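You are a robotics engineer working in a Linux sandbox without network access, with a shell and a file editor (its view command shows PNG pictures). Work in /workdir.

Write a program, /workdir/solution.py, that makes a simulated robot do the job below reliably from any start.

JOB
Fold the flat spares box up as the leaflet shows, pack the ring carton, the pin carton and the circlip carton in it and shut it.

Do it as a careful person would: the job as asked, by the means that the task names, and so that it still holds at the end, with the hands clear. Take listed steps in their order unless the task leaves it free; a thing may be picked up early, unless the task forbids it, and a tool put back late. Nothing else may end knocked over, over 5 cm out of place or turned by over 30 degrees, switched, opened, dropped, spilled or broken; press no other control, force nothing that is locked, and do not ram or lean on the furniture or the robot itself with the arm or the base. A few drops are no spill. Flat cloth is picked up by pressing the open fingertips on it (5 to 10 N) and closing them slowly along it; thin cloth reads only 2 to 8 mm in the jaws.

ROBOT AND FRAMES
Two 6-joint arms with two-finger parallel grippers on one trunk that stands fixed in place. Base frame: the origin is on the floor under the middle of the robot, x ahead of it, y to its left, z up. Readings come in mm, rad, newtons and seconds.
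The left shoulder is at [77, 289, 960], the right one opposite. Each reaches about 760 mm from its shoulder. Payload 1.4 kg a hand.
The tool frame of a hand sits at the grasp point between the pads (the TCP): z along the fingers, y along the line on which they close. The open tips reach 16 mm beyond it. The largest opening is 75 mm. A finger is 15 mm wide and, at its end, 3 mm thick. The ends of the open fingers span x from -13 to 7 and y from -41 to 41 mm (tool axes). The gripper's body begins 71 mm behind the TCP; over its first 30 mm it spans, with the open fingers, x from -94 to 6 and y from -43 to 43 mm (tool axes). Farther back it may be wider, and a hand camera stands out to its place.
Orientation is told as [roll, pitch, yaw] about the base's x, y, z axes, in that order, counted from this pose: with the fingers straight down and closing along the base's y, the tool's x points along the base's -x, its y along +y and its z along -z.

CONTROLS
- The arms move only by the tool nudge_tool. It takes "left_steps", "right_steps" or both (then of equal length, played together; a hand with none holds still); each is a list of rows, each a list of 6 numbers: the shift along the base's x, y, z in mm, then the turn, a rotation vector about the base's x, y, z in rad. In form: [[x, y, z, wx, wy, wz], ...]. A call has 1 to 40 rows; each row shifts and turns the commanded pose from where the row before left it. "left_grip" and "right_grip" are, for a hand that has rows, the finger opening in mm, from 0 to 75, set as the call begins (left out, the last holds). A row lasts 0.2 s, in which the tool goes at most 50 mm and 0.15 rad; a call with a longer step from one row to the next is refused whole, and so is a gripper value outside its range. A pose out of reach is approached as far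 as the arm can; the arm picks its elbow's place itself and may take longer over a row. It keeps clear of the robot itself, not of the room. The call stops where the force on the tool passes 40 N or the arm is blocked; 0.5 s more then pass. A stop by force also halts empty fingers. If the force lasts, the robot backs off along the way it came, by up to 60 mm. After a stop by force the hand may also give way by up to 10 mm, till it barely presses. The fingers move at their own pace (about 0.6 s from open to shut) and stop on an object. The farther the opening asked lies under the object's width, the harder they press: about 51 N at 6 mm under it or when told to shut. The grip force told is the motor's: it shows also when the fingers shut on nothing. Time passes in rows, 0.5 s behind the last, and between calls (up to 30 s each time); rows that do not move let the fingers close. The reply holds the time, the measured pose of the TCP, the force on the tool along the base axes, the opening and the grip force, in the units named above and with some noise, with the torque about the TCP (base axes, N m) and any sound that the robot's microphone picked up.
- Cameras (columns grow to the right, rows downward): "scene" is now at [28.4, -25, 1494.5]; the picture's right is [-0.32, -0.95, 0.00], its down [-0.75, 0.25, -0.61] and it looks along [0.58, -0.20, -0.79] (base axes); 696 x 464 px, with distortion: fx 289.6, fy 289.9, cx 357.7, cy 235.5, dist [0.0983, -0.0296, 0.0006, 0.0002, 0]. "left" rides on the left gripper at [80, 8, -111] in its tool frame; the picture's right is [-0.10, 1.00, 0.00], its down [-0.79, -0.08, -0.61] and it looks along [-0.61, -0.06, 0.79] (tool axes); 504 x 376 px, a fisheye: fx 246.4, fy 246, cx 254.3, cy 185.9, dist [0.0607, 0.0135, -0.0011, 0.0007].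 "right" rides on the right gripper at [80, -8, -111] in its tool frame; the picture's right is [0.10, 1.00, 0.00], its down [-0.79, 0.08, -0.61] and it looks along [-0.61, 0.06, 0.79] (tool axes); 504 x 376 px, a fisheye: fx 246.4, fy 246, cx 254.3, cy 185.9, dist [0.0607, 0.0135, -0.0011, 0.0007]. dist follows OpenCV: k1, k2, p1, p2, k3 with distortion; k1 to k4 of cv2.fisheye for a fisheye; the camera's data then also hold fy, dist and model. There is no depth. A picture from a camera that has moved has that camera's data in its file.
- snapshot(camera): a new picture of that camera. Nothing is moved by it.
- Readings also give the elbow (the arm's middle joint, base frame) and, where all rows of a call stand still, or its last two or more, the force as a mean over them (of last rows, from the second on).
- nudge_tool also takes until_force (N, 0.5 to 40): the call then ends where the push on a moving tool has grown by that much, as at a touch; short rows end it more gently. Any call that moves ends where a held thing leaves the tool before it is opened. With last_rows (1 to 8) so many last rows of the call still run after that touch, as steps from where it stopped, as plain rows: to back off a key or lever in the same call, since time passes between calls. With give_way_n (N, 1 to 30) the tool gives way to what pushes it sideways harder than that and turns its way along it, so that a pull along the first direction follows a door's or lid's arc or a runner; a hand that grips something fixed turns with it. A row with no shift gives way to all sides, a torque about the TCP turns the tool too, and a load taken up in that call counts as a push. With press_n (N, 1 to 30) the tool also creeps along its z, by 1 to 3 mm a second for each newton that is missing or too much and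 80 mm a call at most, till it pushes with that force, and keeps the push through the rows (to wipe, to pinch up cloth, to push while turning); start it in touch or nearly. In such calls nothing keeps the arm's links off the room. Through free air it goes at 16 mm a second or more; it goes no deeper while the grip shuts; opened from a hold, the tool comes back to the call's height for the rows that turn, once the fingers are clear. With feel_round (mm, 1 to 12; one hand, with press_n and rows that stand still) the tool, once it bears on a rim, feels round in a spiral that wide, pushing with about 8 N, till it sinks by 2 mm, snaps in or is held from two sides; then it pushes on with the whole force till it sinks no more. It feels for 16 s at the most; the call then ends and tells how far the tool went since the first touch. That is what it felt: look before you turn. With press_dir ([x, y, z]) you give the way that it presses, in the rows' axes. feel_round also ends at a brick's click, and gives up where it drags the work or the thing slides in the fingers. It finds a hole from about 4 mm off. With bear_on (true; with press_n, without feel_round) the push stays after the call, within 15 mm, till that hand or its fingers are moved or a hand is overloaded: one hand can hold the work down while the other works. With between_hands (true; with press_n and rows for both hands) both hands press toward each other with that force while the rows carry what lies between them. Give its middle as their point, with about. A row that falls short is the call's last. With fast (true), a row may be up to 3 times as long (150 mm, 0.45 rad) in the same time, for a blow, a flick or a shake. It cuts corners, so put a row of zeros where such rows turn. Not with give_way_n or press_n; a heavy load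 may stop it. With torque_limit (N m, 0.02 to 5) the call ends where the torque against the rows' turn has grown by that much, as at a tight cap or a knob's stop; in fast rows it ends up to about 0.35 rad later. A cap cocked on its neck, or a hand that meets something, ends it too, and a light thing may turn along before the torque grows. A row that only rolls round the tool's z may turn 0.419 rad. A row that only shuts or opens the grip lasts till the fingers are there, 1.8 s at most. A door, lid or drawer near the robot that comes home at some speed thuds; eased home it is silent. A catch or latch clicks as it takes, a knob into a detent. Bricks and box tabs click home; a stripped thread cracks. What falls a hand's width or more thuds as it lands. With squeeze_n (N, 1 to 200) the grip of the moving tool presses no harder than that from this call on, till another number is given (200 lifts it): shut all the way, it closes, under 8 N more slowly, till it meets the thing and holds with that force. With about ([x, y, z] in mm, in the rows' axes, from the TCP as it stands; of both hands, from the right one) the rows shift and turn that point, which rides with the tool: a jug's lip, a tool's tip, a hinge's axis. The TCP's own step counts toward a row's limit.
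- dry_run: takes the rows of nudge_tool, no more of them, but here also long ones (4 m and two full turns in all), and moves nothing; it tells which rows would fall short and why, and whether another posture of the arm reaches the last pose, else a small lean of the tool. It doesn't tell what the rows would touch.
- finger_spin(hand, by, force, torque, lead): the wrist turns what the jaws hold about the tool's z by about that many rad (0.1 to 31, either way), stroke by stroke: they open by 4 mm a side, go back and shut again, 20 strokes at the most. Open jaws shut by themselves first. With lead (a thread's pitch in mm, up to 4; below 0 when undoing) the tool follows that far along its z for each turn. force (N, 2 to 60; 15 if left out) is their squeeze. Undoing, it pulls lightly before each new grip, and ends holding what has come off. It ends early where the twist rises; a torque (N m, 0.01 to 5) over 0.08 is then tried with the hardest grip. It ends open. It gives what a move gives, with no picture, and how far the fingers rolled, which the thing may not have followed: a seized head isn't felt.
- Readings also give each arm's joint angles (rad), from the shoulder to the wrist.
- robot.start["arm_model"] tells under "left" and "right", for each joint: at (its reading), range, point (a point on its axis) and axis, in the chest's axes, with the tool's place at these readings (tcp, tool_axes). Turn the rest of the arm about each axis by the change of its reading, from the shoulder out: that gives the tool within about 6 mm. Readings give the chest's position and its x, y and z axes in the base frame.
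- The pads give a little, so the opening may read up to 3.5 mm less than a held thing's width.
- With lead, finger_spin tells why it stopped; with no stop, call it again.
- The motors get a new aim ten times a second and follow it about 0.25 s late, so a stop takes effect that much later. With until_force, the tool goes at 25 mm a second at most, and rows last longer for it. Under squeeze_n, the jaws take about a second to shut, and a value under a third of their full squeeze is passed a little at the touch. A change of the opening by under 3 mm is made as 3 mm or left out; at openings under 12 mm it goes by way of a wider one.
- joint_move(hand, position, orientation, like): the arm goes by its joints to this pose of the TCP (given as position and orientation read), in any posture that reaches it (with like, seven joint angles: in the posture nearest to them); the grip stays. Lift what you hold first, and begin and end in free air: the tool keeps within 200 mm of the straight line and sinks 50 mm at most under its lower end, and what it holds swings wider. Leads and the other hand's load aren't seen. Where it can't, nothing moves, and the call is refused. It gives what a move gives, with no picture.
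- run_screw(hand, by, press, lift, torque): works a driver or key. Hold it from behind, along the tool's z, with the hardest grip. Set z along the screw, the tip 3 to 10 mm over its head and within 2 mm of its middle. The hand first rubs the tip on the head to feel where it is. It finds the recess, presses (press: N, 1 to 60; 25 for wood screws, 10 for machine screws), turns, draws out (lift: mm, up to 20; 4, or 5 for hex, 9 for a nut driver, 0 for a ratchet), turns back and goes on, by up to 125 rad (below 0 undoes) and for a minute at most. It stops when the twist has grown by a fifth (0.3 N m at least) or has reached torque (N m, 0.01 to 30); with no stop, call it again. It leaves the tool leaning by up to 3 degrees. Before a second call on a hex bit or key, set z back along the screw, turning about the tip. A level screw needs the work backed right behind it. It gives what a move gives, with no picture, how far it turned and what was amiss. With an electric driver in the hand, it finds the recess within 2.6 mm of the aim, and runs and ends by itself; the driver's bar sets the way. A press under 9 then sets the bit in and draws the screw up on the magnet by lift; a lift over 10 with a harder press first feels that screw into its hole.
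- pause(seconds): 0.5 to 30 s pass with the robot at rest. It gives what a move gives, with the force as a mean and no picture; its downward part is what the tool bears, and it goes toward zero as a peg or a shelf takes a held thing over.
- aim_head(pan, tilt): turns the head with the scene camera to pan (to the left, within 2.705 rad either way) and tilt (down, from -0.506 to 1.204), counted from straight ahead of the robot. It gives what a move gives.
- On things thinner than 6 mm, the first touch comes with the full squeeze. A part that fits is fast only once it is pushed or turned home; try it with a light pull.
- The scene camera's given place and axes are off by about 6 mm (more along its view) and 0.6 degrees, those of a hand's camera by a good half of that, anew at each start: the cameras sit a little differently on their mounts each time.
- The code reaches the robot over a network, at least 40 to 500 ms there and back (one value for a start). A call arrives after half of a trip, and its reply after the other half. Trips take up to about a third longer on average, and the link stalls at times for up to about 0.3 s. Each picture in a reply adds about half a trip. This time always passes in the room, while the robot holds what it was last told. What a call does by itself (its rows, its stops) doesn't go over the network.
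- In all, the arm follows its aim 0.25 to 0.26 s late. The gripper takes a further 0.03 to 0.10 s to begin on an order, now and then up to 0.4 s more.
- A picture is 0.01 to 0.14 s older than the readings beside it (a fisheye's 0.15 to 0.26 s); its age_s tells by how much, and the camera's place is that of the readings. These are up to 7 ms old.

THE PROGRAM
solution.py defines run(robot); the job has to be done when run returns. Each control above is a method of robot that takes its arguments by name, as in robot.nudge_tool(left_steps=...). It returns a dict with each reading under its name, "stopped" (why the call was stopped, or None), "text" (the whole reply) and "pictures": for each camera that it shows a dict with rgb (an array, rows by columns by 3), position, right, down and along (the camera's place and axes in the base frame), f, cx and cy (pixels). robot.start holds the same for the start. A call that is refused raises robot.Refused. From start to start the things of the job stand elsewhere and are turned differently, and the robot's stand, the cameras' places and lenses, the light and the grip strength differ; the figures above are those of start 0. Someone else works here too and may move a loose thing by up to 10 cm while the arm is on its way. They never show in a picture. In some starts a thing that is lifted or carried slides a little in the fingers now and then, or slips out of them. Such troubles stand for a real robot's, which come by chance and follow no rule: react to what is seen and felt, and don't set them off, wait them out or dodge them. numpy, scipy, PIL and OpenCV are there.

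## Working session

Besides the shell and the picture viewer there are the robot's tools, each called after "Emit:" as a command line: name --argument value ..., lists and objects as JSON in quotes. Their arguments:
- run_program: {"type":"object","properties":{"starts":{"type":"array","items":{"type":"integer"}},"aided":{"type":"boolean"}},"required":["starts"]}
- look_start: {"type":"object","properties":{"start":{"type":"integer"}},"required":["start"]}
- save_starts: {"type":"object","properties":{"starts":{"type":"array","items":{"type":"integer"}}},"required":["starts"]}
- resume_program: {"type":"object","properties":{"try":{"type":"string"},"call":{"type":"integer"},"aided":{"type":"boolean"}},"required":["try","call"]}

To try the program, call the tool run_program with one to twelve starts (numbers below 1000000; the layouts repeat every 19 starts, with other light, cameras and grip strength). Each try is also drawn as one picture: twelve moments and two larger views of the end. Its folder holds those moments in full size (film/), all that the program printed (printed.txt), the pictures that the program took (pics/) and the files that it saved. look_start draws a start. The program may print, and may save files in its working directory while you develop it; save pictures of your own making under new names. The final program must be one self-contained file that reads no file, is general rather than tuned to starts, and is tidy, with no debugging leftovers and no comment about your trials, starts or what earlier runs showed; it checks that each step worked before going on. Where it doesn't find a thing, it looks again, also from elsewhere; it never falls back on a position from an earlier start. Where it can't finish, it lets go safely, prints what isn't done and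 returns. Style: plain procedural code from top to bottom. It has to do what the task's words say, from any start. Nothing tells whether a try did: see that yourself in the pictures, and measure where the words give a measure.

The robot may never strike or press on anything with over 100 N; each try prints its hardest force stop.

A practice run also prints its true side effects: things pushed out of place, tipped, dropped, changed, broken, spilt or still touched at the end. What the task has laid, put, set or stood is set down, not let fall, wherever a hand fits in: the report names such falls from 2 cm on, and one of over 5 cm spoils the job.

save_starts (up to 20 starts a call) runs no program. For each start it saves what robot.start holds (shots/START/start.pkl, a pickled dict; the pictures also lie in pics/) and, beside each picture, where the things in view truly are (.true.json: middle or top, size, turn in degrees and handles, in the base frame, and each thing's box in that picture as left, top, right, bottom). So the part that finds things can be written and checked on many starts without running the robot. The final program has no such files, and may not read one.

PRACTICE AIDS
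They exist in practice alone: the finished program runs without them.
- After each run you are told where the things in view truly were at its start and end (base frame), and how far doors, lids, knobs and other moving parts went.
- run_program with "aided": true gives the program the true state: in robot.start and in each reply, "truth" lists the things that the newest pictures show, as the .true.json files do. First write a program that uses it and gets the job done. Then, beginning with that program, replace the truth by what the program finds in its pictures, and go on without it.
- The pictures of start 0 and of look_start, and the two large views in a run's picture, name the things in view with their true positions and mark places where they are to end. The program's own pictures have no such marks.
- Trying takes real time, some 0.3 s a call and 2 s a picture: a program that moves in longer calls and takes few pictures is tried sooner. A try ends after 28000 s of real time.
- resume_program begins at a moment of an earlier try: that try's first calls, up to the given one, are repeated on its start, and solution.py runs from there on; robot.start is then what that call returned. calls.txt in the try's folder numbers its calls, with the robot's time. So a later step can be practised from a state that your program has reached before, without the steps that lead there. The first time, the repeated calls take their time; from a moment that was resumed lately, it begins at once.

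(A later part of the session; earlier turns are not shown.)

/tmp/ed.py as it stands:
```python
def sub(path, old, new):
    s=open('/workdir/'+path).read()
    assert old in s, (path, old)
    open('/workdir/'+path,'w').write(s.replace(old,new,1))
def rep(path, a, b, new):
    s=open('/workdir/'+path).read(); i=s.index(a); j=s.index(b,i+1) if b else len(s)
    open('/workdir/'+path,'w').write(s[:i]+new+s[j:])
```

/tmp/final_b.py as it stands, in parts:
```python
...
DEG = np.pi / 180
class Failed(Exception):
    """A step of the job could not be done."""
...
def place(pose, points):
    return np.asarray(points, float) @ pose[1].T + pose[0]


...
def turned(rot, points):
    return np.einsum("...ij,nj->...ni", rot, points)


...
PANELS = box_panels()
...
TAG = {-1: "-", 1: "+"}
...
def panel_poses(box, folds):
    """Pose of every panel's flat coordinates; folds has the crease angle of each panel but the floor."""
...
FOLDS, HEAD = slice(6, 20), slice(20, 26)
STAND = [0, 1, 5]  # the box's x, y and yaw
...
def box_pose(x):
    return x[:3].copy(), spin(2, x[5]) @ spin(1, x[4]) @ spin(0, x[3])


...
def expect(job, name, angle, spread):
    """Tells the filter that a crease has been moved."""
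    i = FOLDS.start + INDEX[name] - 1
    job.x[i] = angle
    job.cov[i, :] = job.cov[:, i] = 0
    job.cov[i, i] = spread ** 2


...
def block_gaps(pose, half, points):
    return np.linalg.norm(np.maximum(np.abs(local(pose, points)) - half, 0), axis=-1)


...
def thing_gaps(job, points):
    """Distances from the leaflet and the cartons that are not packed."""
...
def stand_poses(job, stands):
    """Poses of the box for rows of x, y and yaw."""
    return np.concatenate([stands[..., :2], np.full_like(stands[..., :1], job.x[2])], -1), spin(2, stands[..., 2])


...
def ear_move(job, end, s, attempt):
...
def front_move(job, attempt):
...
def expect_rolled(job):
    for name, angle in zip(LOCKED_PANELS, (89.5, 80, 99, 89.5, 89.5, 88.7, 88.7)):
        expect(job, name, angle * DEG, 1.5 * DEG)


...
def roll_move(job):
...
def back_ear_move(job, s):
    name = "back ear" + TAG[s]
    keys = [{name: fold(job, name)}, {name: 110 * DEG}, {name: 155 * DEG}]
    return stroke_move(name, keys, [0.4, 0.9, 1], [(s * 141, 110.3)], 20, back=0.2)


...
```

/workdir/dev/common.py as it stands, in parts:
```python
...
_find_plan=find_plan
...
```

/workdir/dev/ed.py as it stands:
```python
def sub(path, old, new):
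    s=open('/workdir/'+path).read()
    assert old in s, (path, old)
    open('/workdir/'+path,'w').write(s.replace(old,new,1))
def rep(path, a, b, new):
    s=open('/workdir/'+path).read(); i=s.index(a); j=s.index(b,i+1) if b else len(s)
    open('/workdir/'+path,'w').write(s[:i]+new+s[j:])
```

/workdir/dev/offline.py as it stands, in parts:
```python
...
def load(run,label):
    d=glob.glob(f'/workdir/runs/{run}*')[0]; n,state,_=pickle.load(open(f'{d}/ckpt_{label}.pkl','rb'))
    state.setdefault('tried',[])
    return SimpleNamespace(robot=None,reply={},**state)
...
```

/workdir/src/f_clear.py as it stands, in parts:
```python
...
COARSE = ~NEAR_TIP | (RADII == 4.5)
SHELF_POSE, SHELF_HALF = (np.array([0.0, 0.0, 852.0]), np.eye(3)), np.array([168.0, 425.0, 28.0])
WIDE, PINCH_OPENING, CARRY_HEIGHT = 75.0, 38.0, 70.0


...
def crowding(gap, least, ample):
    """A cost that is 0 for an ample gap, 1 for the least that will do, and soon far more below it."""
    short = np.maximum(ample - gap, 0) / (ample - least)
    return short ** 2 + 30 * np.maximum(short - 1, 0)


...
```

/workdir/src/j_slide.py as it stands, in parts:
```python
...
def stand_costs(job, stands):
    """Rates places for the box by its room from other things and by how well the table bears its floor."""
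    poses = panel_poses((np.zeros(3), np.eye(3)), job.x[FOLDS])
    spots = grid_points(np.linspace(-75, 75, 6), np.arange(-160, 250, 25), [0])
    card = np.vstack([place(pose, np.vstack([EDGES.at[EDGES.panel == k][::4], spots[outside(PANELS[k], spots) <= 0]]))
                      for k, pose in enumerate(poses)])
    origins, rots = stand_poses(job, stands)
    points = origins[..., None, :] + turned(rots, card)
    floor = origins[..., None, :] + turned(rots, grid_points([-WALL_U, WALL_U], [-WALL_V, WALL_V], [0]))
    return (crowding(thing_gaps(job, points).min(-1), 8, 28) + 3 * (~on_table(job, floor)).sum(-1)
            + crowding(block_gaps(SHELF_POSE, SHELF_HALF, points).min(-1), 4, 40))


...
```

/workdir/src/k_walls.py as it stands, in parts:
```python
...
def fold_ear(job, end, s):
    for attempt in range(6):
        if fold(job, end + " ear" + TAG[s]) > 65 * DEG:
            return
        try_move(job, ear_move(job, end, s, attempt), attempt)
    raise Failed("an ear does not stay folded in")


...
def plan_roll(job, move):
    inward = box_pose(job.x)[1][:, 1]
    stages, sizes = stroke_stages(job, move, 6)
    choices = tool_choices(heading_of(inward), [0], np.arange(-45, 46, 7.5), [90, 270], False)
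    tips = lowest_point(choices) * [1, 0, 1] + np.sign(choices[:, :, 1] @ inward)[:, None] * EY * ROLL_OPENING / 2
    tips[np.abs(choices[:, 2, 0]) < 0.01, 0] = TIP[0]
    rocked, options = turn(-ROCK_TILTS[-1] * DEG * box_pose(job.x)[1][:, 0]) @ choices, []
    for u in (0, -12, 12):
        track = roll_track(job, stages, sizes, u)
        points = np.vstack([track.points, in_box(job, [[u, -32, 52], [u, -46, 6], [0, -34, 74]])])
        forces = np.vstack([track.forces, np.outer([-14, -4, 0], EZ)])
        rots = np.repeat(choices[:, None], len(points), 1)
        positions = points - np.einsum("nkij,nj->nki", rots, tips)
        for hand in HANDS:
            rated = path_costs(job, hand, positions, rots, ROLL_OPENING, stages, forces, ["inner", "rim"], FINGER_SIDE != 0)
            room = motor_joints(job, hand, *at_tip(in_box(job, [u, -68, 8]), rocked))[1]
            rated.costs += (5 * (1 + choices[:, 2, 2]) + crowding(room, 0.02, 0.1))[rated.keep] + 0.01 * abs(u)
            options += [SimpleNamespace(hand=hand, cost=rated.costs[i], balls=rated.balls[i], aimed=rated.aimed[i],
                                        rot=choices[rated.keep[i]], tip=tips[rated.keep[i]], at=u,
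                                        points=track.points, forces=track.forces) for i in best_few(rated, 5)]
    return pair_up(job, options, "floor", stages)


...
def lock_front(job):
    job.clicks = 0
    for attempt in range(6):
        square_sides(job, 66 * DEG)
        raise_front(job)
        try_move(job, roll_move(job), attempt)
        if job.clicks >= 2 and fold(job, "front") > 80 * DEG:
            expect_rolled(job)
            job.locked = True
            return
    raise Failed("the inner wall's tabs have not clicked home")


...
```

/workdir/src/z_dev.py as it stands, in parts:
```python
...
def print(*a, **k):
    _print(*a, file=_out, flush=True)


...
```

View /workdir/pic.png

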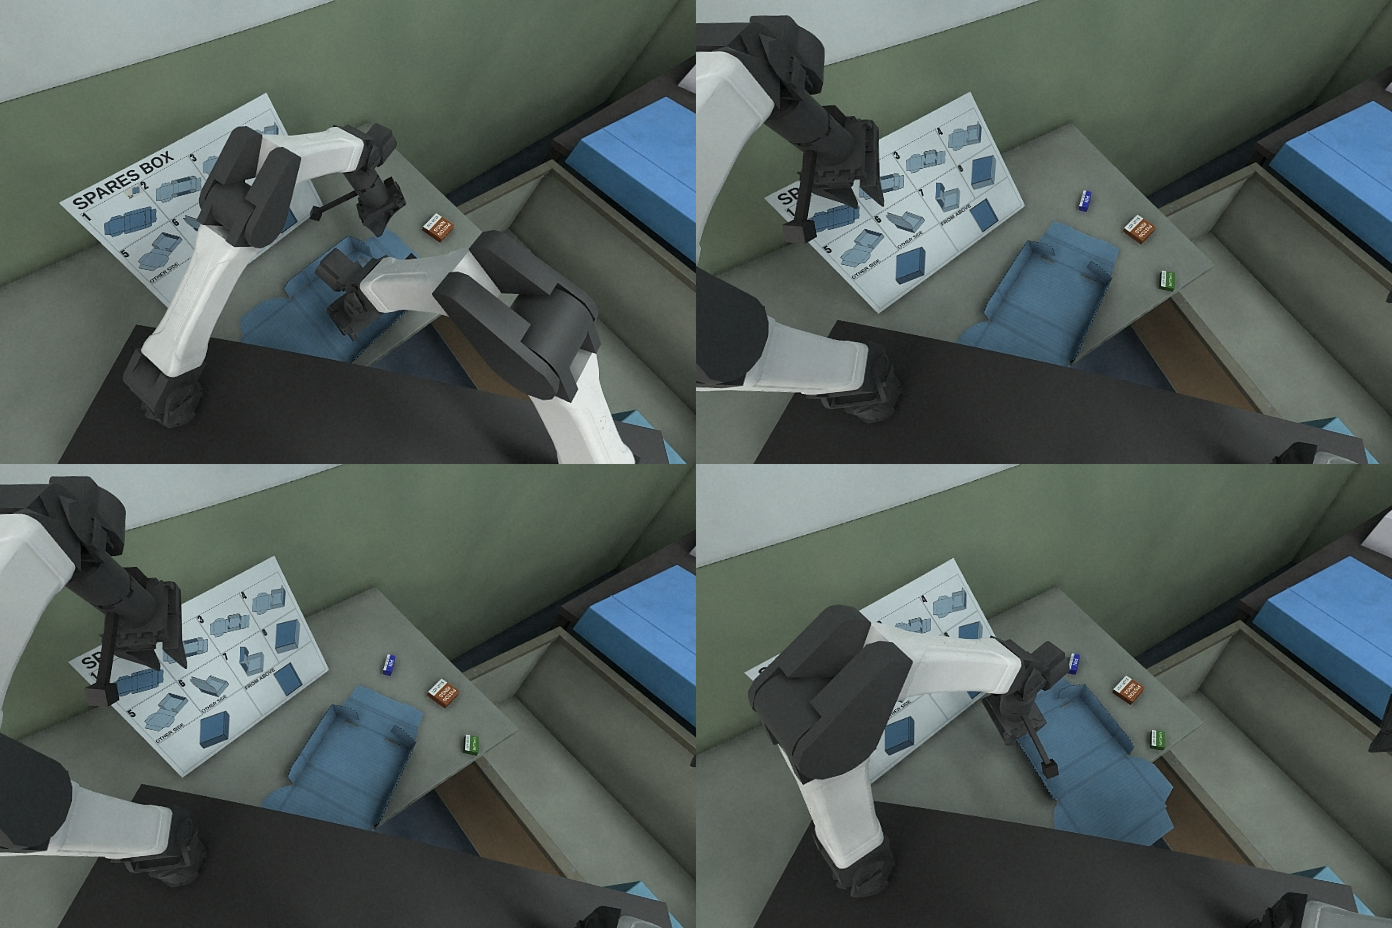

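```bash
cd /workdir && python3 - <<'E'
import cv2,numpy as np,pickle,glob,json
best=[]
for f in glob.glob('runs/12[02]_start*/pics/*_left.json')+glob.glob('runs/12[02]_start*/pics/*_right.json'):
    p=json.load(open(f)); d=np.array([40,0,720])-p['position']; c=d@p['along']/np.linalg.norm(d)
    best.append((c,f,np.round(p['position'])))
best.sort(key=lambda b:-b[0]); seen=set(); out=[]
for b in best:
    k=b[1].split('/')[1]
    if k not in seen: seen.add(k); out.append(b)
ims=[]
for b in out[:6]:
    print(b); p=json.load(open(b[1])); im=cv2.imread(b[1][:-4]+'png')
    R=np.array([p['right'],p['down'],p['along']]); K=np.array([[p['f'],0,p['cx']],[0,p['fy'],p['cy']],[0,0,1]])
    for x in (0,50,100,150):
        for y in (-100,-50,0,50,100):
            q=R@(np.array([x,y,741.])-p['position'])
            if q[2]>0:
                u=cv2.fisheye.projectPoints(q[None,None],np.zeros(3),np.zeros(3),K,np.array(p['dist'][:4],float))[0].ravel(); cv2.circle(im,tuple(u.astype(int)),2,{0:(0,0,255),50:(0,255,255),100:(0,255,0),150:(255,0,0)}[x],-1)
    ims.append(im)
cv2.imwrite('pic.png',np.vstack([np.hstack(ims[:3]),np.hstack(ims[3:])]))
E
```

```text
(np.float64(0.9986085261137727), 'runs/120_start147/pics/471_left.json', array([ 271.,  172., 1037.]))
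(np.float64(0.9976866087060328), 'runs/122_start162/pics/473_left.json', array([ 270.,  200., 1032.]))
(np.float64(0.9973704327038488), 'runs/120_start143/pics/488_left.json', array([ 275.,  204., 1030.]))
(np.float64(0.9928470111677049), 'runs/122_start160/pics/492_left.json', array([ 267.,  179., 1038.]))
(np.float64(0.9910312177921476), 'runs/122_start154/pics/534_left.json', array([ 301.,  186., 1027.]))
(np.float64(0.9860917242819831), 'runs/120_start146/pics/494_left.json', array([ 293.,  182., 1037.]))
```

View /workdir/pic.png

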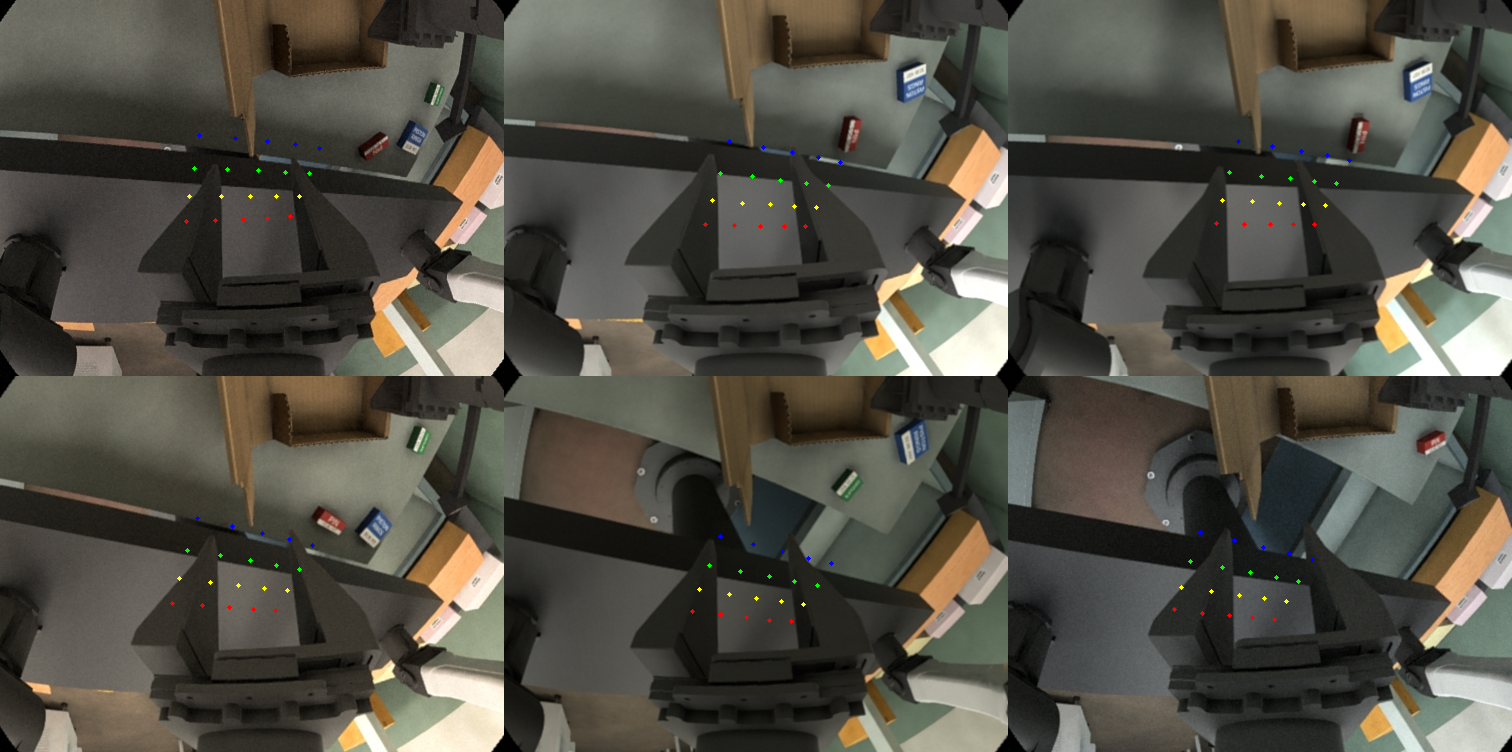

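```bash
cd /workdir && python3 - <<'E'
import cv2,numpy as np,json
ims=[]
for f in ('runs/122_start154/pics/534_left','runs/120_start146/pics/494_left'):
    p=json.load(open(f+'.json')); im=cv2.imread(f+'.png'); im=(255*(im/255.)**0.5).astype(np.uint8); im=cv2.resize(im,None,fx=4,fy=4,interpolation=cv2.INTER_CUBIC)
    R=np.array([p['right'],p['down'],p['along']]); K=np.array([[p['f'],0,p['cx']],[0,p['fy'],p['cy']],[0,0,1]])
    for z in (100,300,450):
      for r,c in ((60,(0,0,255)),(80,(0,255,255)),(100,(0,255,0))):
        for a in np.arange(-110,150,8)*np.pi/180:
            q=R@(np.array([r*np.cos(a),r*np.sin(a),z])-p['position'])
            u=cv2.fisheye.projectPoints(q[None,None],np.zeros(3),np.zeros(3),K,np.array(p['dist'][:4],float))[0].ravel(); cv2.circle(im,tuple(((u+.5)*4).astype(int)),2,c,-1)
    ims.append(im[150:800,450:1150])
cv2.imwrite('pic.png',np.hstack(ims))
E
grep -n '>> slide' runs/1[12][0-9]_*/out.txt | sed 's/runs.//; s/.out.txt//' | awk '{print}' | grep -E 'to \[.* (1[0-9][0-9]|-1[0-9][0-9]|2[0-9][0-9]|[6-9][0-9])\.\]' | cut -c1-140
```

```text
118_start132:75: 306 >> slide l at [-103.1  -30.    24. ] from [342. 137.  15.] to [365.  75. 158.]
118_start138:37: 186 >> slide l at [101.9 -30.   24. ] from [351. 118.  44.] to [380.  -0. 142.]
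126_start170:38: 162 >> slide l at [103. -30.  24.] from [366. 142.  22.] to [380.  75. 150.]
126_start176:41: 195 >> slide l at [107.9   0.   24. ] from [338.  61.  53.] to [380.  15. 142.]
126_start176:46: 213 >> slide l at [102.3   0.   24. ] from [344.  73.  75.] to [380.  15. 142.]
126_start176:75: 332 >> slide l at [-103.  -30.   24.] from [369.  31.  15.] to [380.   0. 142.]
```

View /workdir/pic.png

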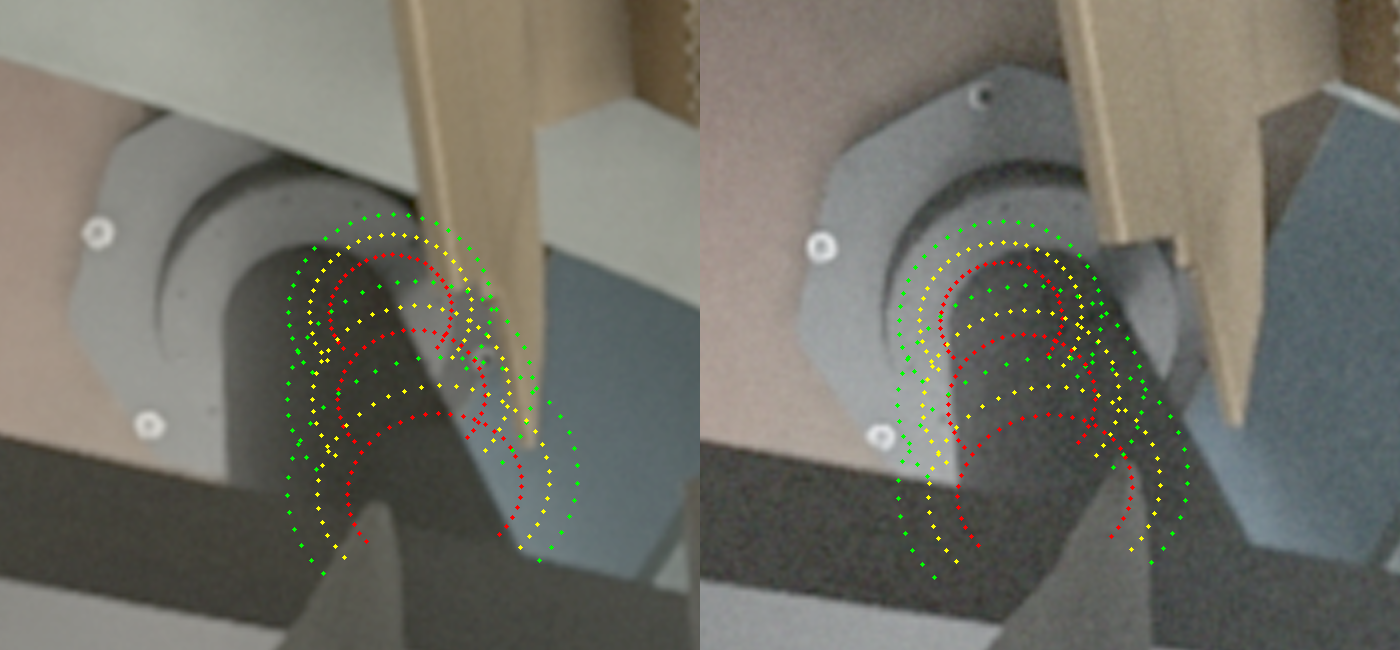

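```bash
cd /workdir && python3 - <<'E'
exec(open('/workdir/dev/ed.py').read())
sub('src/f_clear.py','np.array([168.0, 425.0, 28.0])\n','np.array([168.0, 425.0, 28.0])\nCOLUMN_RADIUS = 86.0\n')
sub('src/j_slide.py','''            + crowding(block_gaps(SHELF_POSE, SHELF_HALF, points).min(-1), 4, 40))''','''            + crowding(block_gaps(SHELF_POSE, SHELF_HALF, points).min(-1), 4, 40)
            + crowding(np.linalg.norm(points[..., :2], axis=-1).min(-1) - COLUMN_RADIUS, 4, 18))''')
sub('src/k_walls.py','rated.costs += (5 * (1 + choices[:, 2, 2]) + crowding(room','rated.costs += (15 * (1 + choices[:, 2, 2]) + crowding(room')
E
sed -n 15,22p src/f_clear.py; grep -E '>>|!!|---|pushed' runs/126_start176/out.txt | sed -n '14,60p' | cut -c1-150; grep -n 'STANDS =' src/*.py; sed -n '/^def fold_ears/,/^def raise_front/p' src/k_walls.py
```

```text
FINGER_SIDE = np.repeat([1, -1, 0], [len(FINGER_BALLS)] * 2 + [len(BODY_BALLS) + len(LINK_BALLS)])
NEAR_TIP = np.concatenate([FINGER_BALLS[:, 2] > -12] * 2 + [np.zeros(len(BODY_BALLS) + len(LINK_BALLS), bool)])
CAMERA_BALL = 2 * len(FINGER_BALLS) + len(BODY_BALLS) - 3
COARSE = ~NEAR_TIP | (RADII == 4.5)
SHELF_POSE, SHELF_HALF = (np.array([0.0, 0.0, 852.0]), np.eye(3)), np.array([168.0, 425.0, 28.0])
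COLUMN_RADIUS = 86.0
WIDE, PINCH_OPENING, CARRY_HEIGHT = 75.0, 38.0, 70.0

 135 >> stroke front ear-: r 0.8/0.9 at [-141. -114.] z [ 52.   1. -86.] hold [32. 20.] [0. 0. 0.] var 0.0 1s
       pushed 99% 0.5 N  s- 76 fe- 127
 149 >> slide l at [-101.3  -30.    24. ] from [366.  74.  40.] to [335.  60.  53.]
 161 >> stroke front ear+: l 1.2/1.8 at [ 141. -114.] z [-42. -20. -88.] hold [-32.  20.] [ 20. -25. -95.] var 0.0 9s
       pushed 99% 0.3 N  fe+ 42
 178 >> stroke front ear+: l 2.9/3.5 at [ 141. -114.] z [-45. -25. -86.] hold [-32.   0.] [ 20.  -0. -98.] var 0.5 0s
       pushed 99% 0.6 N  fe+ 142
 195 >> slide l at [107.9   0.   24. ] from [338.  61.  53.] to [380.  15. 142.]
 203 !! the box did not follow the hand  s+ 92 lid 9 TILT 12
 213 >> slide l at [102.3   0.   24. ] from [344.  73.  75.] to [380.  15. 142.]
 226 >> stroke back ear-: r 1.1/1.6 at [-141.  114.] z [ 58. -22. -78.] hold [32. 20.] [-19.  -4. -98.] var 0.5 12s
       pushed 99% 0.3 N  be- 44
 243 >> stroke back ear-: r 1.0/1.6 at [-141.  114.] z [ 48. -19. -86.] hold [ 32. -20.] [-19.  -4. -98.] var 1.0 1s
       pushed 100% 1.2 N  s- 77 be- 56
 260 >> stroke back ear-: r 1.1/1.6 at [-141.  114.] z [ 48. -41. -78.] hold [ 32. -20.] [-15. -28. -95.] var 1.5 1s
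       pushed 100% 0.6 N  s- 80 be- 62
 276 >> stroke back ear-: r 1.0/1.7 at [-141.  114.] z [ 17. -49. -86.] hold [  0. -20.] [-20.  -4. -98.] var 2.0 1s
       pushed 100% 1.0 N  be- 154
 291 >> slide l at [102.8  30.   24. ] from [401.  46. 132.] to [365.  30.  15.]
 306 >> stroke back ear+: l 1.6/2.3 at [141. 114.] z [-10. -22. -97.] hold [-32. -40.] [ 17.  10. -98.] var 0.0 12s
       pushed 100% 0.8 N  be+ 133
--- raise_front at call 332, clock 769
 332 >> slide l at [-103.  -30.   24.] from [369.  31.  15.] to [380.   0. 142.]
 345 >> pry inner: l 0.0/0.7 at [  15. -171.] z [   0.   -0. -100.] hold [0, 0] [ -0.   0. 100.] var 0.0 9s
 358 >> pry inner: l 0.0/1.7 at [  15. -171.] z [   0.   -0. -100.] hold [0, 0] [  0.  -0. 100.] var 0.5 0s
 371 >> lift inner: l 0.3/2.4 at [  15. -171.] z [-46.   5. -89.] hold [-32.  20.] [ 22. -23. -95.] var 0.5 1s
       pushed 99% 2.3 N  s- 74 fe- 81 fr 66 rim 22 in 10
--- lock_front at call 394, clock 942
 394 >> roll inner: l 0.7/2.5 at 0 z [-50.  -0. -87.] hold [-32.  40.] [ -3. -20. -98.] var 0.0 1s
       pushed 96% 10.0 N  fe- 122 s+ 76 fe+ 124 fr 96 rim 54 in 16
--- square_back_ears at call 441, clock 1043
 441 >> slide l at [  0. -68.  24.] from [379.  21. 143.] to [395.   0.  17.]
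 455 >> slide r at [-50. -68.  24.] from [395.   0.  17.] to [395.  -0.  15.]
 466 >> stroke back ear+: l 0.1/1.3 at [141. 110.] z [ 11. -22. -97.] hold [-64.   0.] [ -4.  51. -86.] var 0.0 10s
       pushed 100% 0.6 N  be+ 156
--- raise_back at call 481, clock 1150
 481 >> lift flap: l 0.0/0.4 at [  0. 292.] z [  0. -10. -99.] hold [0. 0.] [   0.   -0. -100.] var 0.0 1s
       pushed 99% 6.6 N  bk 4 lid 48 flp 4
 499 >> grip lid: l 0.7/2.3 at [-40 234] z [  0. -62. -79.] hold [-64.  40.] [ 13.  58. -80.] var 0.0 1s
--- fold_wings at call 515, clock 1222
 515 >> grip lid: l 0.4/0.9 at [ 40 234] z [ 26. -57. -78.] hold [-32. -20.] [ -0.  21. -98.] var 0.0 1s
 534 >> grip wing-: l 0.5/0.9 at [-122  220] z [ 17. -29. -94.] hold [-50. -68.] [  -0.   -0. -100.] var 0.0 0s
 557 >> slide r at [-50. -68.  24.] from [394.  -3.  16.] to [425.  45.  45.]
 571 >> grip wing+: l 0.2/0.6 at [122 220] z [  0. -53. -85.] hold [-50. -68.] [ 17.  -0. -98.] var 0.0 2s
 590 >> slide r at [-50. -68.  24.] from [427.  42.  45.] to [425.  45.  30.]
 604 >> grip flap: l 0.7/1.1 at [ 20 272] z [ 26. -50. -83.] hold [-25. -68.] [ 17.  -0. -98.] var 0.0 2s
--- pack_cartons at call 621, clock 1433
src/k_walls.py:3:FLAT_STANDS = [(420, 50, 0)]  # x, y and yaw (degrees) at which the hands get at the flat box well
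src/l_lid.py:3:WING_STANDS = [(425, 45, 32), (430, 110, 45)]
def fold_ears(job):
    """Folds the ears in under the hands' cameras, and again any that a look from afar then casts doubt on."""
    ears = [INDEX[end + " ear" + TAG[s]] for end in ("front", "back") for s in TAG]
    for looks_left in (2, 1, 0):
        for end in ("front", "back"):
            for s in TAG:
                fold_ear(job, end, s)
        square_sides(job, 72 * DEG)
        if looks_left:
            let_go(job)
            doubt(job, ears, 25 * DEG)
            look_again(job)
        if min(fold(job, PANELS[k].name) for k in ears) > 50 * DEG:
            return
    raise Failed("an ear does not stay folded in")


def square_sides(job, least):
    """Pushes the side walls upright if they lean out."""
    for s in TAG:
        name = "side" + TAG[s]
        if fold(job, name) < least:
            spots = [(s * 144.6, v) for v in (0, -30, 30)]
            try_move(job, stroke_move(name, [{name: fold(job, name)}, {name: 92 * DEG}], [1, 1.5], spots, 11, extra=1), 0)


def front_edge_height(job):
    return place(present_panels(job)[INDEX["inner"]], [0, -170.6, 0])[2] - job.x[2]


def front_move(job, attempt):
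    spots = [(u, -170.6) for u in (0, -15, 15)]
    if front_edge_height(job) > 3:
        return lift_move("front", "inner", spots, 76 - 0.8 * fold(job, "front") / DEG)
    if attempt % 4 == 3:
        return lift_move("front", "inner", spots, 36)
    return pry_move("rim", "inner", spots, [30, 22], attempt)


def raise_front(job):
```

```bash
cd /workdir && cat dev/dry.py; ls runs/126_start176 runs/126_start170 | grep ckpt | tr '\n' ' '; sed -n '/^def fold_ear(/,/^def fold_ears/p' src/k_walls.py; sed -n '/^def stroke_move/,/^def lift_move/p' src/i_fold.py | head -60
```

```text
"""dry.py [code]: runs solution.py against an ideal stand-in robot (planning check)"""
import os,sys,builtins
os.makedirs('/tmp/chk',exist_ok=True); os.chdir('/tmp/chk')
exec(compile(open('/workdir/solution.py').read(),'solution.py','exec'))
def print(*a,**k):
    if not str(a[0]).startswith(("   [","      down")): builtins.print(*a,**k)
class Fake:
    Refused=Exception; start={}
    def __getattr__(s,n):
        def f(**kw):
            r=dict(stopped=None,text='',clock=0)
            for h in HANDS:
                a=job.arms[h]; q=a.aim-a.way*joint_lag(job,h,a.aim) if a.holds is None or a.holds[2]==24 else a.q
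                p,R=chain(h,q)[:2]; r[h+'_position']=p; r[h+'_orientation']=Rotation.from_matrix(R@DOWN.T).as_euler('xyz'); r[h+'_grip_width']=kw.get(h+'_grip',a.opening) or 8*(kw.get('squeeze_n',200)<200); r[h+'_grip_force']=0
            return r
        return f
job,label=dev_job(Fake())
def glance(job,hand): pass
def snap(job,*a): pass
def tb(): return ''
def why(job,hand,positions,rots,opening,stages,forces,touched=(),touching=NEAR_TIP):
    q,room=motor_joints(job,hand,positions,rots); k=np.argsort(-room.min(1))[:3]
    for i in k:
        b=arm_balls(hand,q[i],positions[i],rots[i],opening)
        print(hand,i,'room',(room[i]*100).round(),'room gaps',room_gaps(job,b).min(1),'card',np.array([card_gaps(p,b[j],touched,touching).min() for j,p in enumerate(stages)]))
def quiet(f):
    def g(job):
        global print
        p=print; print=lambda *a:0; f(job); print=p
    return g
def explain(only='left',n=4):
    global path_costs
    _pc=path_costs; c=[0]
    def pc(job,hand,*a):
        r=_pc(job,hand,*a)
        if hand==only and c[0]<n: c[0]+=1; print(hand,len(r.keep),np.sort(r.costs)[:4]); why(job,hand,*a)
        return r
    path_costs=pc
def pairs():
    global pair_up
    _pu=pair_up
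    def pu(job,options,support,stages):
        for o in sorted(options,key=lambda o:o.cost)[:3]:
            if support:
                h=hold_choices(job,OTHER[o.hand],support,stages); st=(support=='floor')*hold_strain(job,h.spots,o.points,o.forces); g=arms_gap(h.balls,o.balls); g2=arms_gap(h.aimed,o.aimed)
                c=h.costs+st+crowding(g,20,50)+crowding(g2,14,30); k=c.argmin()
                print('    ',o.hand,'%.2f'%o.cost,'n',len(c),'best hold %.1f strain %.1f gap %.0f %.0f'%(h.costs[k],st[k],g[k],g2[k]),h.spots[k],'min hold %.1f'%h.costs.min())
        return _pu(job,options,support,stages)
    pair_up=pu
if len(sys.argv)>1: exec(sys.argv[1])
for name,step in DEV_STEPS:
    if label is not None and name!=label: continue
    label=None; print('---',name); step(job)
ckpt_115.pkl ckpt_132.pkl ckpt_147.pkl ckpt_162.pkl ckpt_197.pkl ckpt_215.pkl ckpt_231.pkl ckpt_264.pkl ckpt_285.pkl ckpt_29.pkl ckpt_300.pkl ckpt_328.pkl ckpt_341.pkl ckpt_362.pkl ckpt_382.pkl ckpt_415.pkl ckpt_42.pkl ckpt_433.pkl ckpt_449.pkl ckpt_478.pkl ckpt_496.pkl ckpt_513.pkl ckpt_549.pkl ckpt_567.pkl ckpt_593.pkl ckpt_60.pkl ckpt_618.pkl ckpt_641.pkl ckpt_663.pkl ckpt_688.pkl ckpt_78.pkl ckpt_90.pkl ckpt_end.pkl ckpt_fold_ears.pkl ckpt_fold_wings.pkl ckpt_lock_front.pkl ckpt_pack_cartons.pkl ckpt_raise_back.pkl ckpt_raise_front.pkl ckpt_raise_sides.pkl ckpt_shut_box.pkl ckpt_square_back_ears.pkl ckpt_survey.pkl ckpt_103.pkl ckpt_120.pkl ckpt_135.pkl ckpt_149.pkl ckpt_178.pkl ckpt_195.pkl ckpt_213.pkl ckpt_243.pkl ckpt_260.pkl ckpt_276.pkl ckpt_291.pkl ckpt_332.pkl ckpt_358.pkl ckpt_371.pkl ckpt_39.pkl ckpt_394.pkl ckpt_441.pkl ckpt_481.pkl ckpt_499.pkl ckpt_515.pkl ckpt_52.pkl ckpt_534.pkl ckpt_557.pkl ckpt_590.pkl ckpt_631.pkl ckpt_656.pkl ckpt_682.pkl ckpt_704.pkl ckpt_71.pkl ckpt_723.pkl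 ckpt_88.pkl ckpt_end.pkl ckpt_fold_ears.pkl ckpt_fold_wings.pkl ckpt_lock_front.pkl ckpt_pack_cartons.pkl ckpt_raise_back.pkl ckpt_raise_front.pkl ckpt_raise_sides.pkl ckpt_shut_box.pkl ckpt_square_back_ears.pkl ckpt_survey.pkl def fold_ear(job, end, s):
    for attempt in range(6):
        if fold(job, end + " ear" + TAG[s]) > 65 * DEG:
            return
        try_move(job, ear_move(job, end, s, attempt), attempt)
    raise Failed("an ear does not stay folded in")


def fold_ears(job):
```

```bash
cd /workdir && cat dev/plans.py | head -60; sed -n '1,/^def fold_ear(/p' src/k_walls.py
```

```text
exec(open('/workdir/dev/offline.py').read())
for s in range(19):
    job=make(s); out='%2d'%s
    for sg in (-1,1):
        p=plan_lift(job,side_move(job,sg))
        if p is NO_PLAN: out+='   %-44s'%'none'; continue
        B=box_pose(job.x)[1]; out+='   %s %.1f/%.1f at %4.0f z%-16s y%-15s'%(p.hand[0],p.cost,p.total,p.at[1],(B.T@p.rot[:,2]*100).round().astype(int),(B.T@p.rot[:,1]*100).round().astype(int))
    print(out)
# ---------------------------------------------------------------- walls and ears

FLAT_STANDS = [(420, 50, 0)]  # x, y and yaw (degrees) at which the hands get at the flat box well


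def pry_move(crease, panel, spots, tops, attempt):
    """tops are the tilts (degrees) to which the hand may go, the best first."""
    return SimpleNamespace(planner=plan_pry, player=pry_edge, liked=FLAT_STANDS, fair=3.3, crease=crease, panel=panel,
                           spots=np.array(spots, float), tops=np.array(tops) * DEG, squeeze=(9, 8, 12)[attempt % 3])


def lift_move(crease, panel, spots, rise, giving=None, stride=10):
    return SimpleNamespace(planner=plan_lift, player=lift_edge, liked=FLAT_STANDS, fair=3.5, support="floor",
                           crease=crease, panel=panel, spots=np.array(spots, float), rise=rise * DEG,
                           giving=giving or {}, stride=stride)


def stroke_move(panel, keys, pushes, spots, depth, by_tip=0, stride=24, thrust=0, extra=1.2, back=0.25, rise=0):
    """keys are the crease angles that the stroke passes, pushes the forces there."""
    return SimpleNamespace(planner=plan_stroke, player=play_stroke, liked=FLAT_STANDS, fair=3.5, support="floor",
                           panel=panel, keys=keys, pushes=pushes, spots=np.array(spots, float),
                           outward=np.sign(spots[0][0]) * EX, depth=depth, by_tip=by_tip, stride=stride,
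                           thrust=thrust, extra=extra, back=back, rise=rise)


def side_move(job, s, attempt=0):
    name = "side" + TAG[s]
    now, spots = fold(job, name), [(s * 144.6, v) for v in (0, -45, 45)]
    if now < 3 * DEG:
        return pry_move(name, name, [(s * 144.6, v) for v in (0, -35, 35)], [36, 24], attempt)
    if now < 28 * DEG:
        return lift_move(name, name, spots, 68)
    return stroke_move(name, [{name: now}, {name: 136 * DEG}], [3, 3.4], spots, 11, stride=18, thrust=1, extra=2.2, rise=35)


def raise_sides(job):
    for s in sorted(TAG, key=lambda s: plan_pry(job, side_move(job, s)).total):
        name, misses = "side" + TAG[s], 0
        while fold(job, name) < 70 * DEG:
            if misses > 7:
                raise Failed("a side wall does not stand up")
            before = fold(job, name)
            try_move(job, side_move(job, s, misses), misses)
            misses += fold(job, name) < before + 5 * DEG


def ear_move(job, end, s, attempt):
    name, wall = end + " ear" + TAG[s], "side" + TAG[s]
    now, upright = fold(job, name), fold(job, wall)
    keys = [{name: now, wall: upright},
            {name: now + 20 * DEG, wall: max(upright, 88 * DEG) if now < 40 * DEG else upright},
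            {name: max(90 * DEG, now + 25 * DEG), wall: upright},
            {name: min(132 + 10 * attempt, 150) * DEG, wall: upright - 5 * DEG}]
    return stroke_move(name, keys, [0.9] * 4, [(s * 141, 114.3 * (1 if end == "back" else -1))], 27, by_tip=3, back=0.3)


def fold_ear(job, end, s):
```

```bash
cd /workdir && ./build.py all && cat > dev/teleport.py <<'E'
"""teleport.py COLUMN RUN...: plans the side walls, ears, front and roll with ideal moves"""
exec(open('/workdir/dev/offline.py').read())
import time
cv2.setNumThreads(1); np.set_printoptions(precision=0,suppress=True,linewidth=200)
def slide_box(job,piece):
    poses=panel_poses((np.zeros(3),np.eye(3)),job.x[FOLDS]); card=np.vstack([place(p,k.ring) for p,k in zip(poses,PANELS)])
    o,r=stand_poses(job,piece.route); pts=o[:,None]+turned(r,card)
    job.x[STAND]=piece.route[-1]; OUT.append('[%s %s col%.0f th%.0f]'%(piece.hand[0],(piece.route[-1]/[1,1,DEG]).round().astype(int),np.linalg.norm(pts[...,:2],axis=-1).min()-86,thing_gaps(job,pts).min()))
    for a in job.arms.values(): a.holds=None
def do(job,tag,move,**after):
    job.tried=[]; job.variety=0
    try: p=_find_plan(job,move); OUT.append('%s %s%.1f'%(tag,p.hand[0],p.total)+(' lean%.0f'%(100*(box_pose(job.x)[1].T@p.rot[:,2])[0]) if tag=='roll' else ''))
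    except Failed: OUT.append(tag+' NONE')
    for n,a in after.items(): expect(job,n,a*DEG,1*DEG)
Failed.__init__=lambda s,*a:None
COLUMN_RADIUS=float(sys.argv[1])
for run in sys.argv[2:]:
    job=load(run,'fold_ears'); OUT=[]; t=time.time()
    for a in job.arms.values(): a.holds=None
    for end in ('front','back'):
        for s in TAG: do(job,end[0]+'e'+TAG[s],ear_move(job,end,s,0),**{end+' ear'+TAG[s]:83})
    do(job,'pry',front_move(job,0),rim=5,inner=3)
    do(job,'lift',front_move(job,0),front=55,rim=12,inner=6)
    do(job,'roll',roll_move(job)); expect_rolled(job); job.locked=True
    do(job,'be+',back_ear_move(job,1),**{'back ear+':90,'back ear-':90})
    print(run,'%.0fs'%(time.time()-t),' '.join(OUT),flush=True)
E
(python3 dev/teleport.py 86 126_start176 126_start170 118_start132 126_start175 > /tmp/t1.txt 2>&1 &); python3 dev/teleport.py 86 118_start138 118_start133 126_start174 126_start166 > /tmp/t2.txt 2>&1; sleep 20; cat /tmp/t1.txt /tmp/t2.txt
```

```text
126_start176 98s fe- r1.3 [l [335  60  52] col34 th31] fe+ l1.8 [l [380  15 142] col9 th5] be- r1.8 [l [365  30  15] col1 th4] be+ l2.4 [l [350   0 150] col8 th7] pry l3.6 lift l2.0 roll l2.0 lean0 [r [395   0  15] col18 th16] be+ l1.8
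126_start170 83s fe- r1.9 [l [335 150  45] col129 th13] fe+ l2.8 [l [440 165  45] col129 th21] [l [440 165  60] col155 th22] be- r2.5 be+ l2.7 [l [380  75 150] col14 th14] pry l3.8 lift l1.7 roll l2.9 lean0 [l [410  60  15] col14 th20] be+ l1.6
118_start132 83s fe- r1.9 [l [365  75 157] col4 th6] fe+ l1.9 be- r1.9 [l [365 135  22] col13 th11] be+ l3.3 [l [365  75 158] col15 th12] pry l3.6 lift l1.7 roll l3.1 lean0 [l [407  59  17] col30 th20] [l [410  60  15] col211 th15] be+ l1.7
118_start138 92s fe- r1.2 [l [335  60  52] col34 th28] fe+ l1.7 [l [380   0 142] col3 th10] be- r1.8 [l [425  60 135] col66 th13] be+ l3.4 pry l4.5 lift l1.9 [l [350   0 150] col50 th13] roll l1.9 lean0 [l [488  59  90] col64 th21] [l [488  60  87] col107 th21] [r [395   0  15] col104 th7] be+ l1.8
118_start133 49s fe- r1.3 [l [470  90 -15] col225 th34] fe+ r2.8 be- l2.0 [l [440 150   7] col256 th35] be+ l3.0 [l [440 195  -7] col244 th79] pry l3.9 lift r2.0 [l [440  60   0] col246 th73] roll r1.5 lean13 be+ l2.3
126_start174 41s fe- r1.9 [l [410 195 -15] col197 th24] fe+ r2.3 be- l3.4 [l [440 165  22] col197 th22] be+ l2.8 [l [470 180 -15] col254 th21] pry l3.9 lift r2.4 [l [425 105  -7] col227 th21] roll r1.8 lean26 be+ l1.2
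126_start166 81s fe- r2.7 [l [350  45   0] col155 th16] fe+ r2.3 [r [395 -60  15] col149 th16] [l [410 -60  15] col149 th10] be- l3.2 be+ l3.1 pry r3.7 lift r1.6 roll r2.1 lean0 be+ l1.2
```

```bash
cd /workdir && python3 - <<'E'
import glob,re,collections,numpy as np
R=[]; C=collections.defaultdict(lambda:collections.Counter())
for d in sorted(glob.glob('/workdir/runs/11[3-9]_*')+glob.glob('/workdir/runs/12[0-9]_*')):
    try: L=open(d+'/out.txt').read().split('\n')
    except: continue
    if not L[0].startswith('--- survey'): continue
    step=''; mx=collections.defaultdict(float)
    for i,l in enumerate(L):
        if l.startswith('---'): step=l.split()[1]
        m=re.search(r'>> (\w+) ([\w ]+?)[+-]?: (\w) ([\d.]+)/([\d.]+) at .* var (\S+)',l)
        if m: k=(step,m[1],m[2]); mx[k]=max(mx[k],float(m[6]))
        m=re.search(r'>> stroke (\w+) ear([+-]): (\w) ([\d.]+)/([\d.]+) at .*? z \[(.*?)\].*var (\S+)',l)
        if m and step=='fold_ears':
            z=np.array(m[6].split(),float); z[0]*=-1 if m[2]=='+' else 1; z[1]*=-1 if m[1]=='back' else 1
            p=[k for k in L[i+1:i+5] if 'pushed' in k]; a=re.search(m[1][0]+'e\\'+m[2]+r' (\d+)',p[0]) if p else None
            R.append((z[0],z[1],int(a[1]) if a else -1,d.split('/')[-1],m[1]+m[2]))
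    for k,v in mx.items(): C[k][int(v*2)]+=1
for k in C: print(k,dict(sorted(C[k].items())))
print(len(R),[(int(r[0]),int(r[1]),*r[2:]) for r in R if r[2]<110])
for lo in range(-60,70,15):
    a=[r[2] for r in R if lo<=r[0]<lo+15]; print(lo,len(a),sum(x<110 for x in a))
E
```

```text
('raise_sides', 'pry', 'side') {0: 44, 1: 5, 2: 3, 3: 1}
('raise_sides', 'lift', 'side') {0: 32, 1: 15, 2: 5, 3: 1}
('raise_sides', 'stroke', 'side') {0: 32, 1: 15, 2: 5, 3: 1}
('fold_ears', 'stroke', 'front ear') {0: 46, 1: 7}
('fold_ears', 'stroke', 'back ear') {0: 44, 1: 7, 2: 1, 4: 1}
('fold_ears', 'stroke', 'side') {0: 47}
('raise_front', 'pry', 'inner') {0: 30, 1: 17, 2: 6}
('raise_front', 'lift', 'inner') {0: 29, 1: 10, 2: 12, 3: 2}
('lock_front', 'roll', 'inner') {0: 44, 1: 5, 2: 1, 3: 2, 5: 1}
('square_back_ears', 'stroke', 'back ear') {0: 46, 1: 1, 2: 1}
('raise_back', 'lift', 'flap') {0: 47, 2: 1}
('raise_back', 'grip', 'lid') {0: 45, 1: 2, 3: 1}
('fold_wings', 'grip', 'lid') {0: 48}
('fold_wings', 'grip', 'wing') {0: 48}
('fold_wings', 'grip', 'flap') {0: 48}
('pack_cartons', 'pack', 'lid') {0: 47, 1: 1}
('shut_box', 'shut', 'flap') {0: 44, 1: 3, 2: 1}
('lock_front', 'lift', 'inner') {9: 1}
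231 [(60, 18, 38, '113_start89', 'front-'), (51, 6, -1, '114_start120', 'back-'), (60, 19, 38, '114_start127', 'front-'), (32, 41, -1, '116_start93', 'back-'), (60, 18, 45, '118_start135', 'front-'), (42, -20, 42, '126_start176', 'front+'), (58, 22, 44, '126_start176', 'back-'), (48, 19, 56, '126_start176', 'back-'), (48, 41, 62, '126_start176', 'back-')]
-60 0 0
-45 1 0
-30 4 0
-15 27 0
0 89 0
15 17 0
30 8 2
45 67 4
60 18 3
```

```bash
cd /workdir && python3 - <<'E'
exec(open('/workdir/dev/ed.py').read())
sub('src/k_walls.py','''def fold_ear(job, end, s):
    for attempt in range(6):''','''def fold_ear(job, end, s):
    for attempt in range(8):''')
sub('src/k_walls.py','''    job.clicks = 0
    for attempt in range(6):''','''    job.clicks = 0
    for attempt in range(8):''')
E
./build.py all
```

```text
(no output)
```

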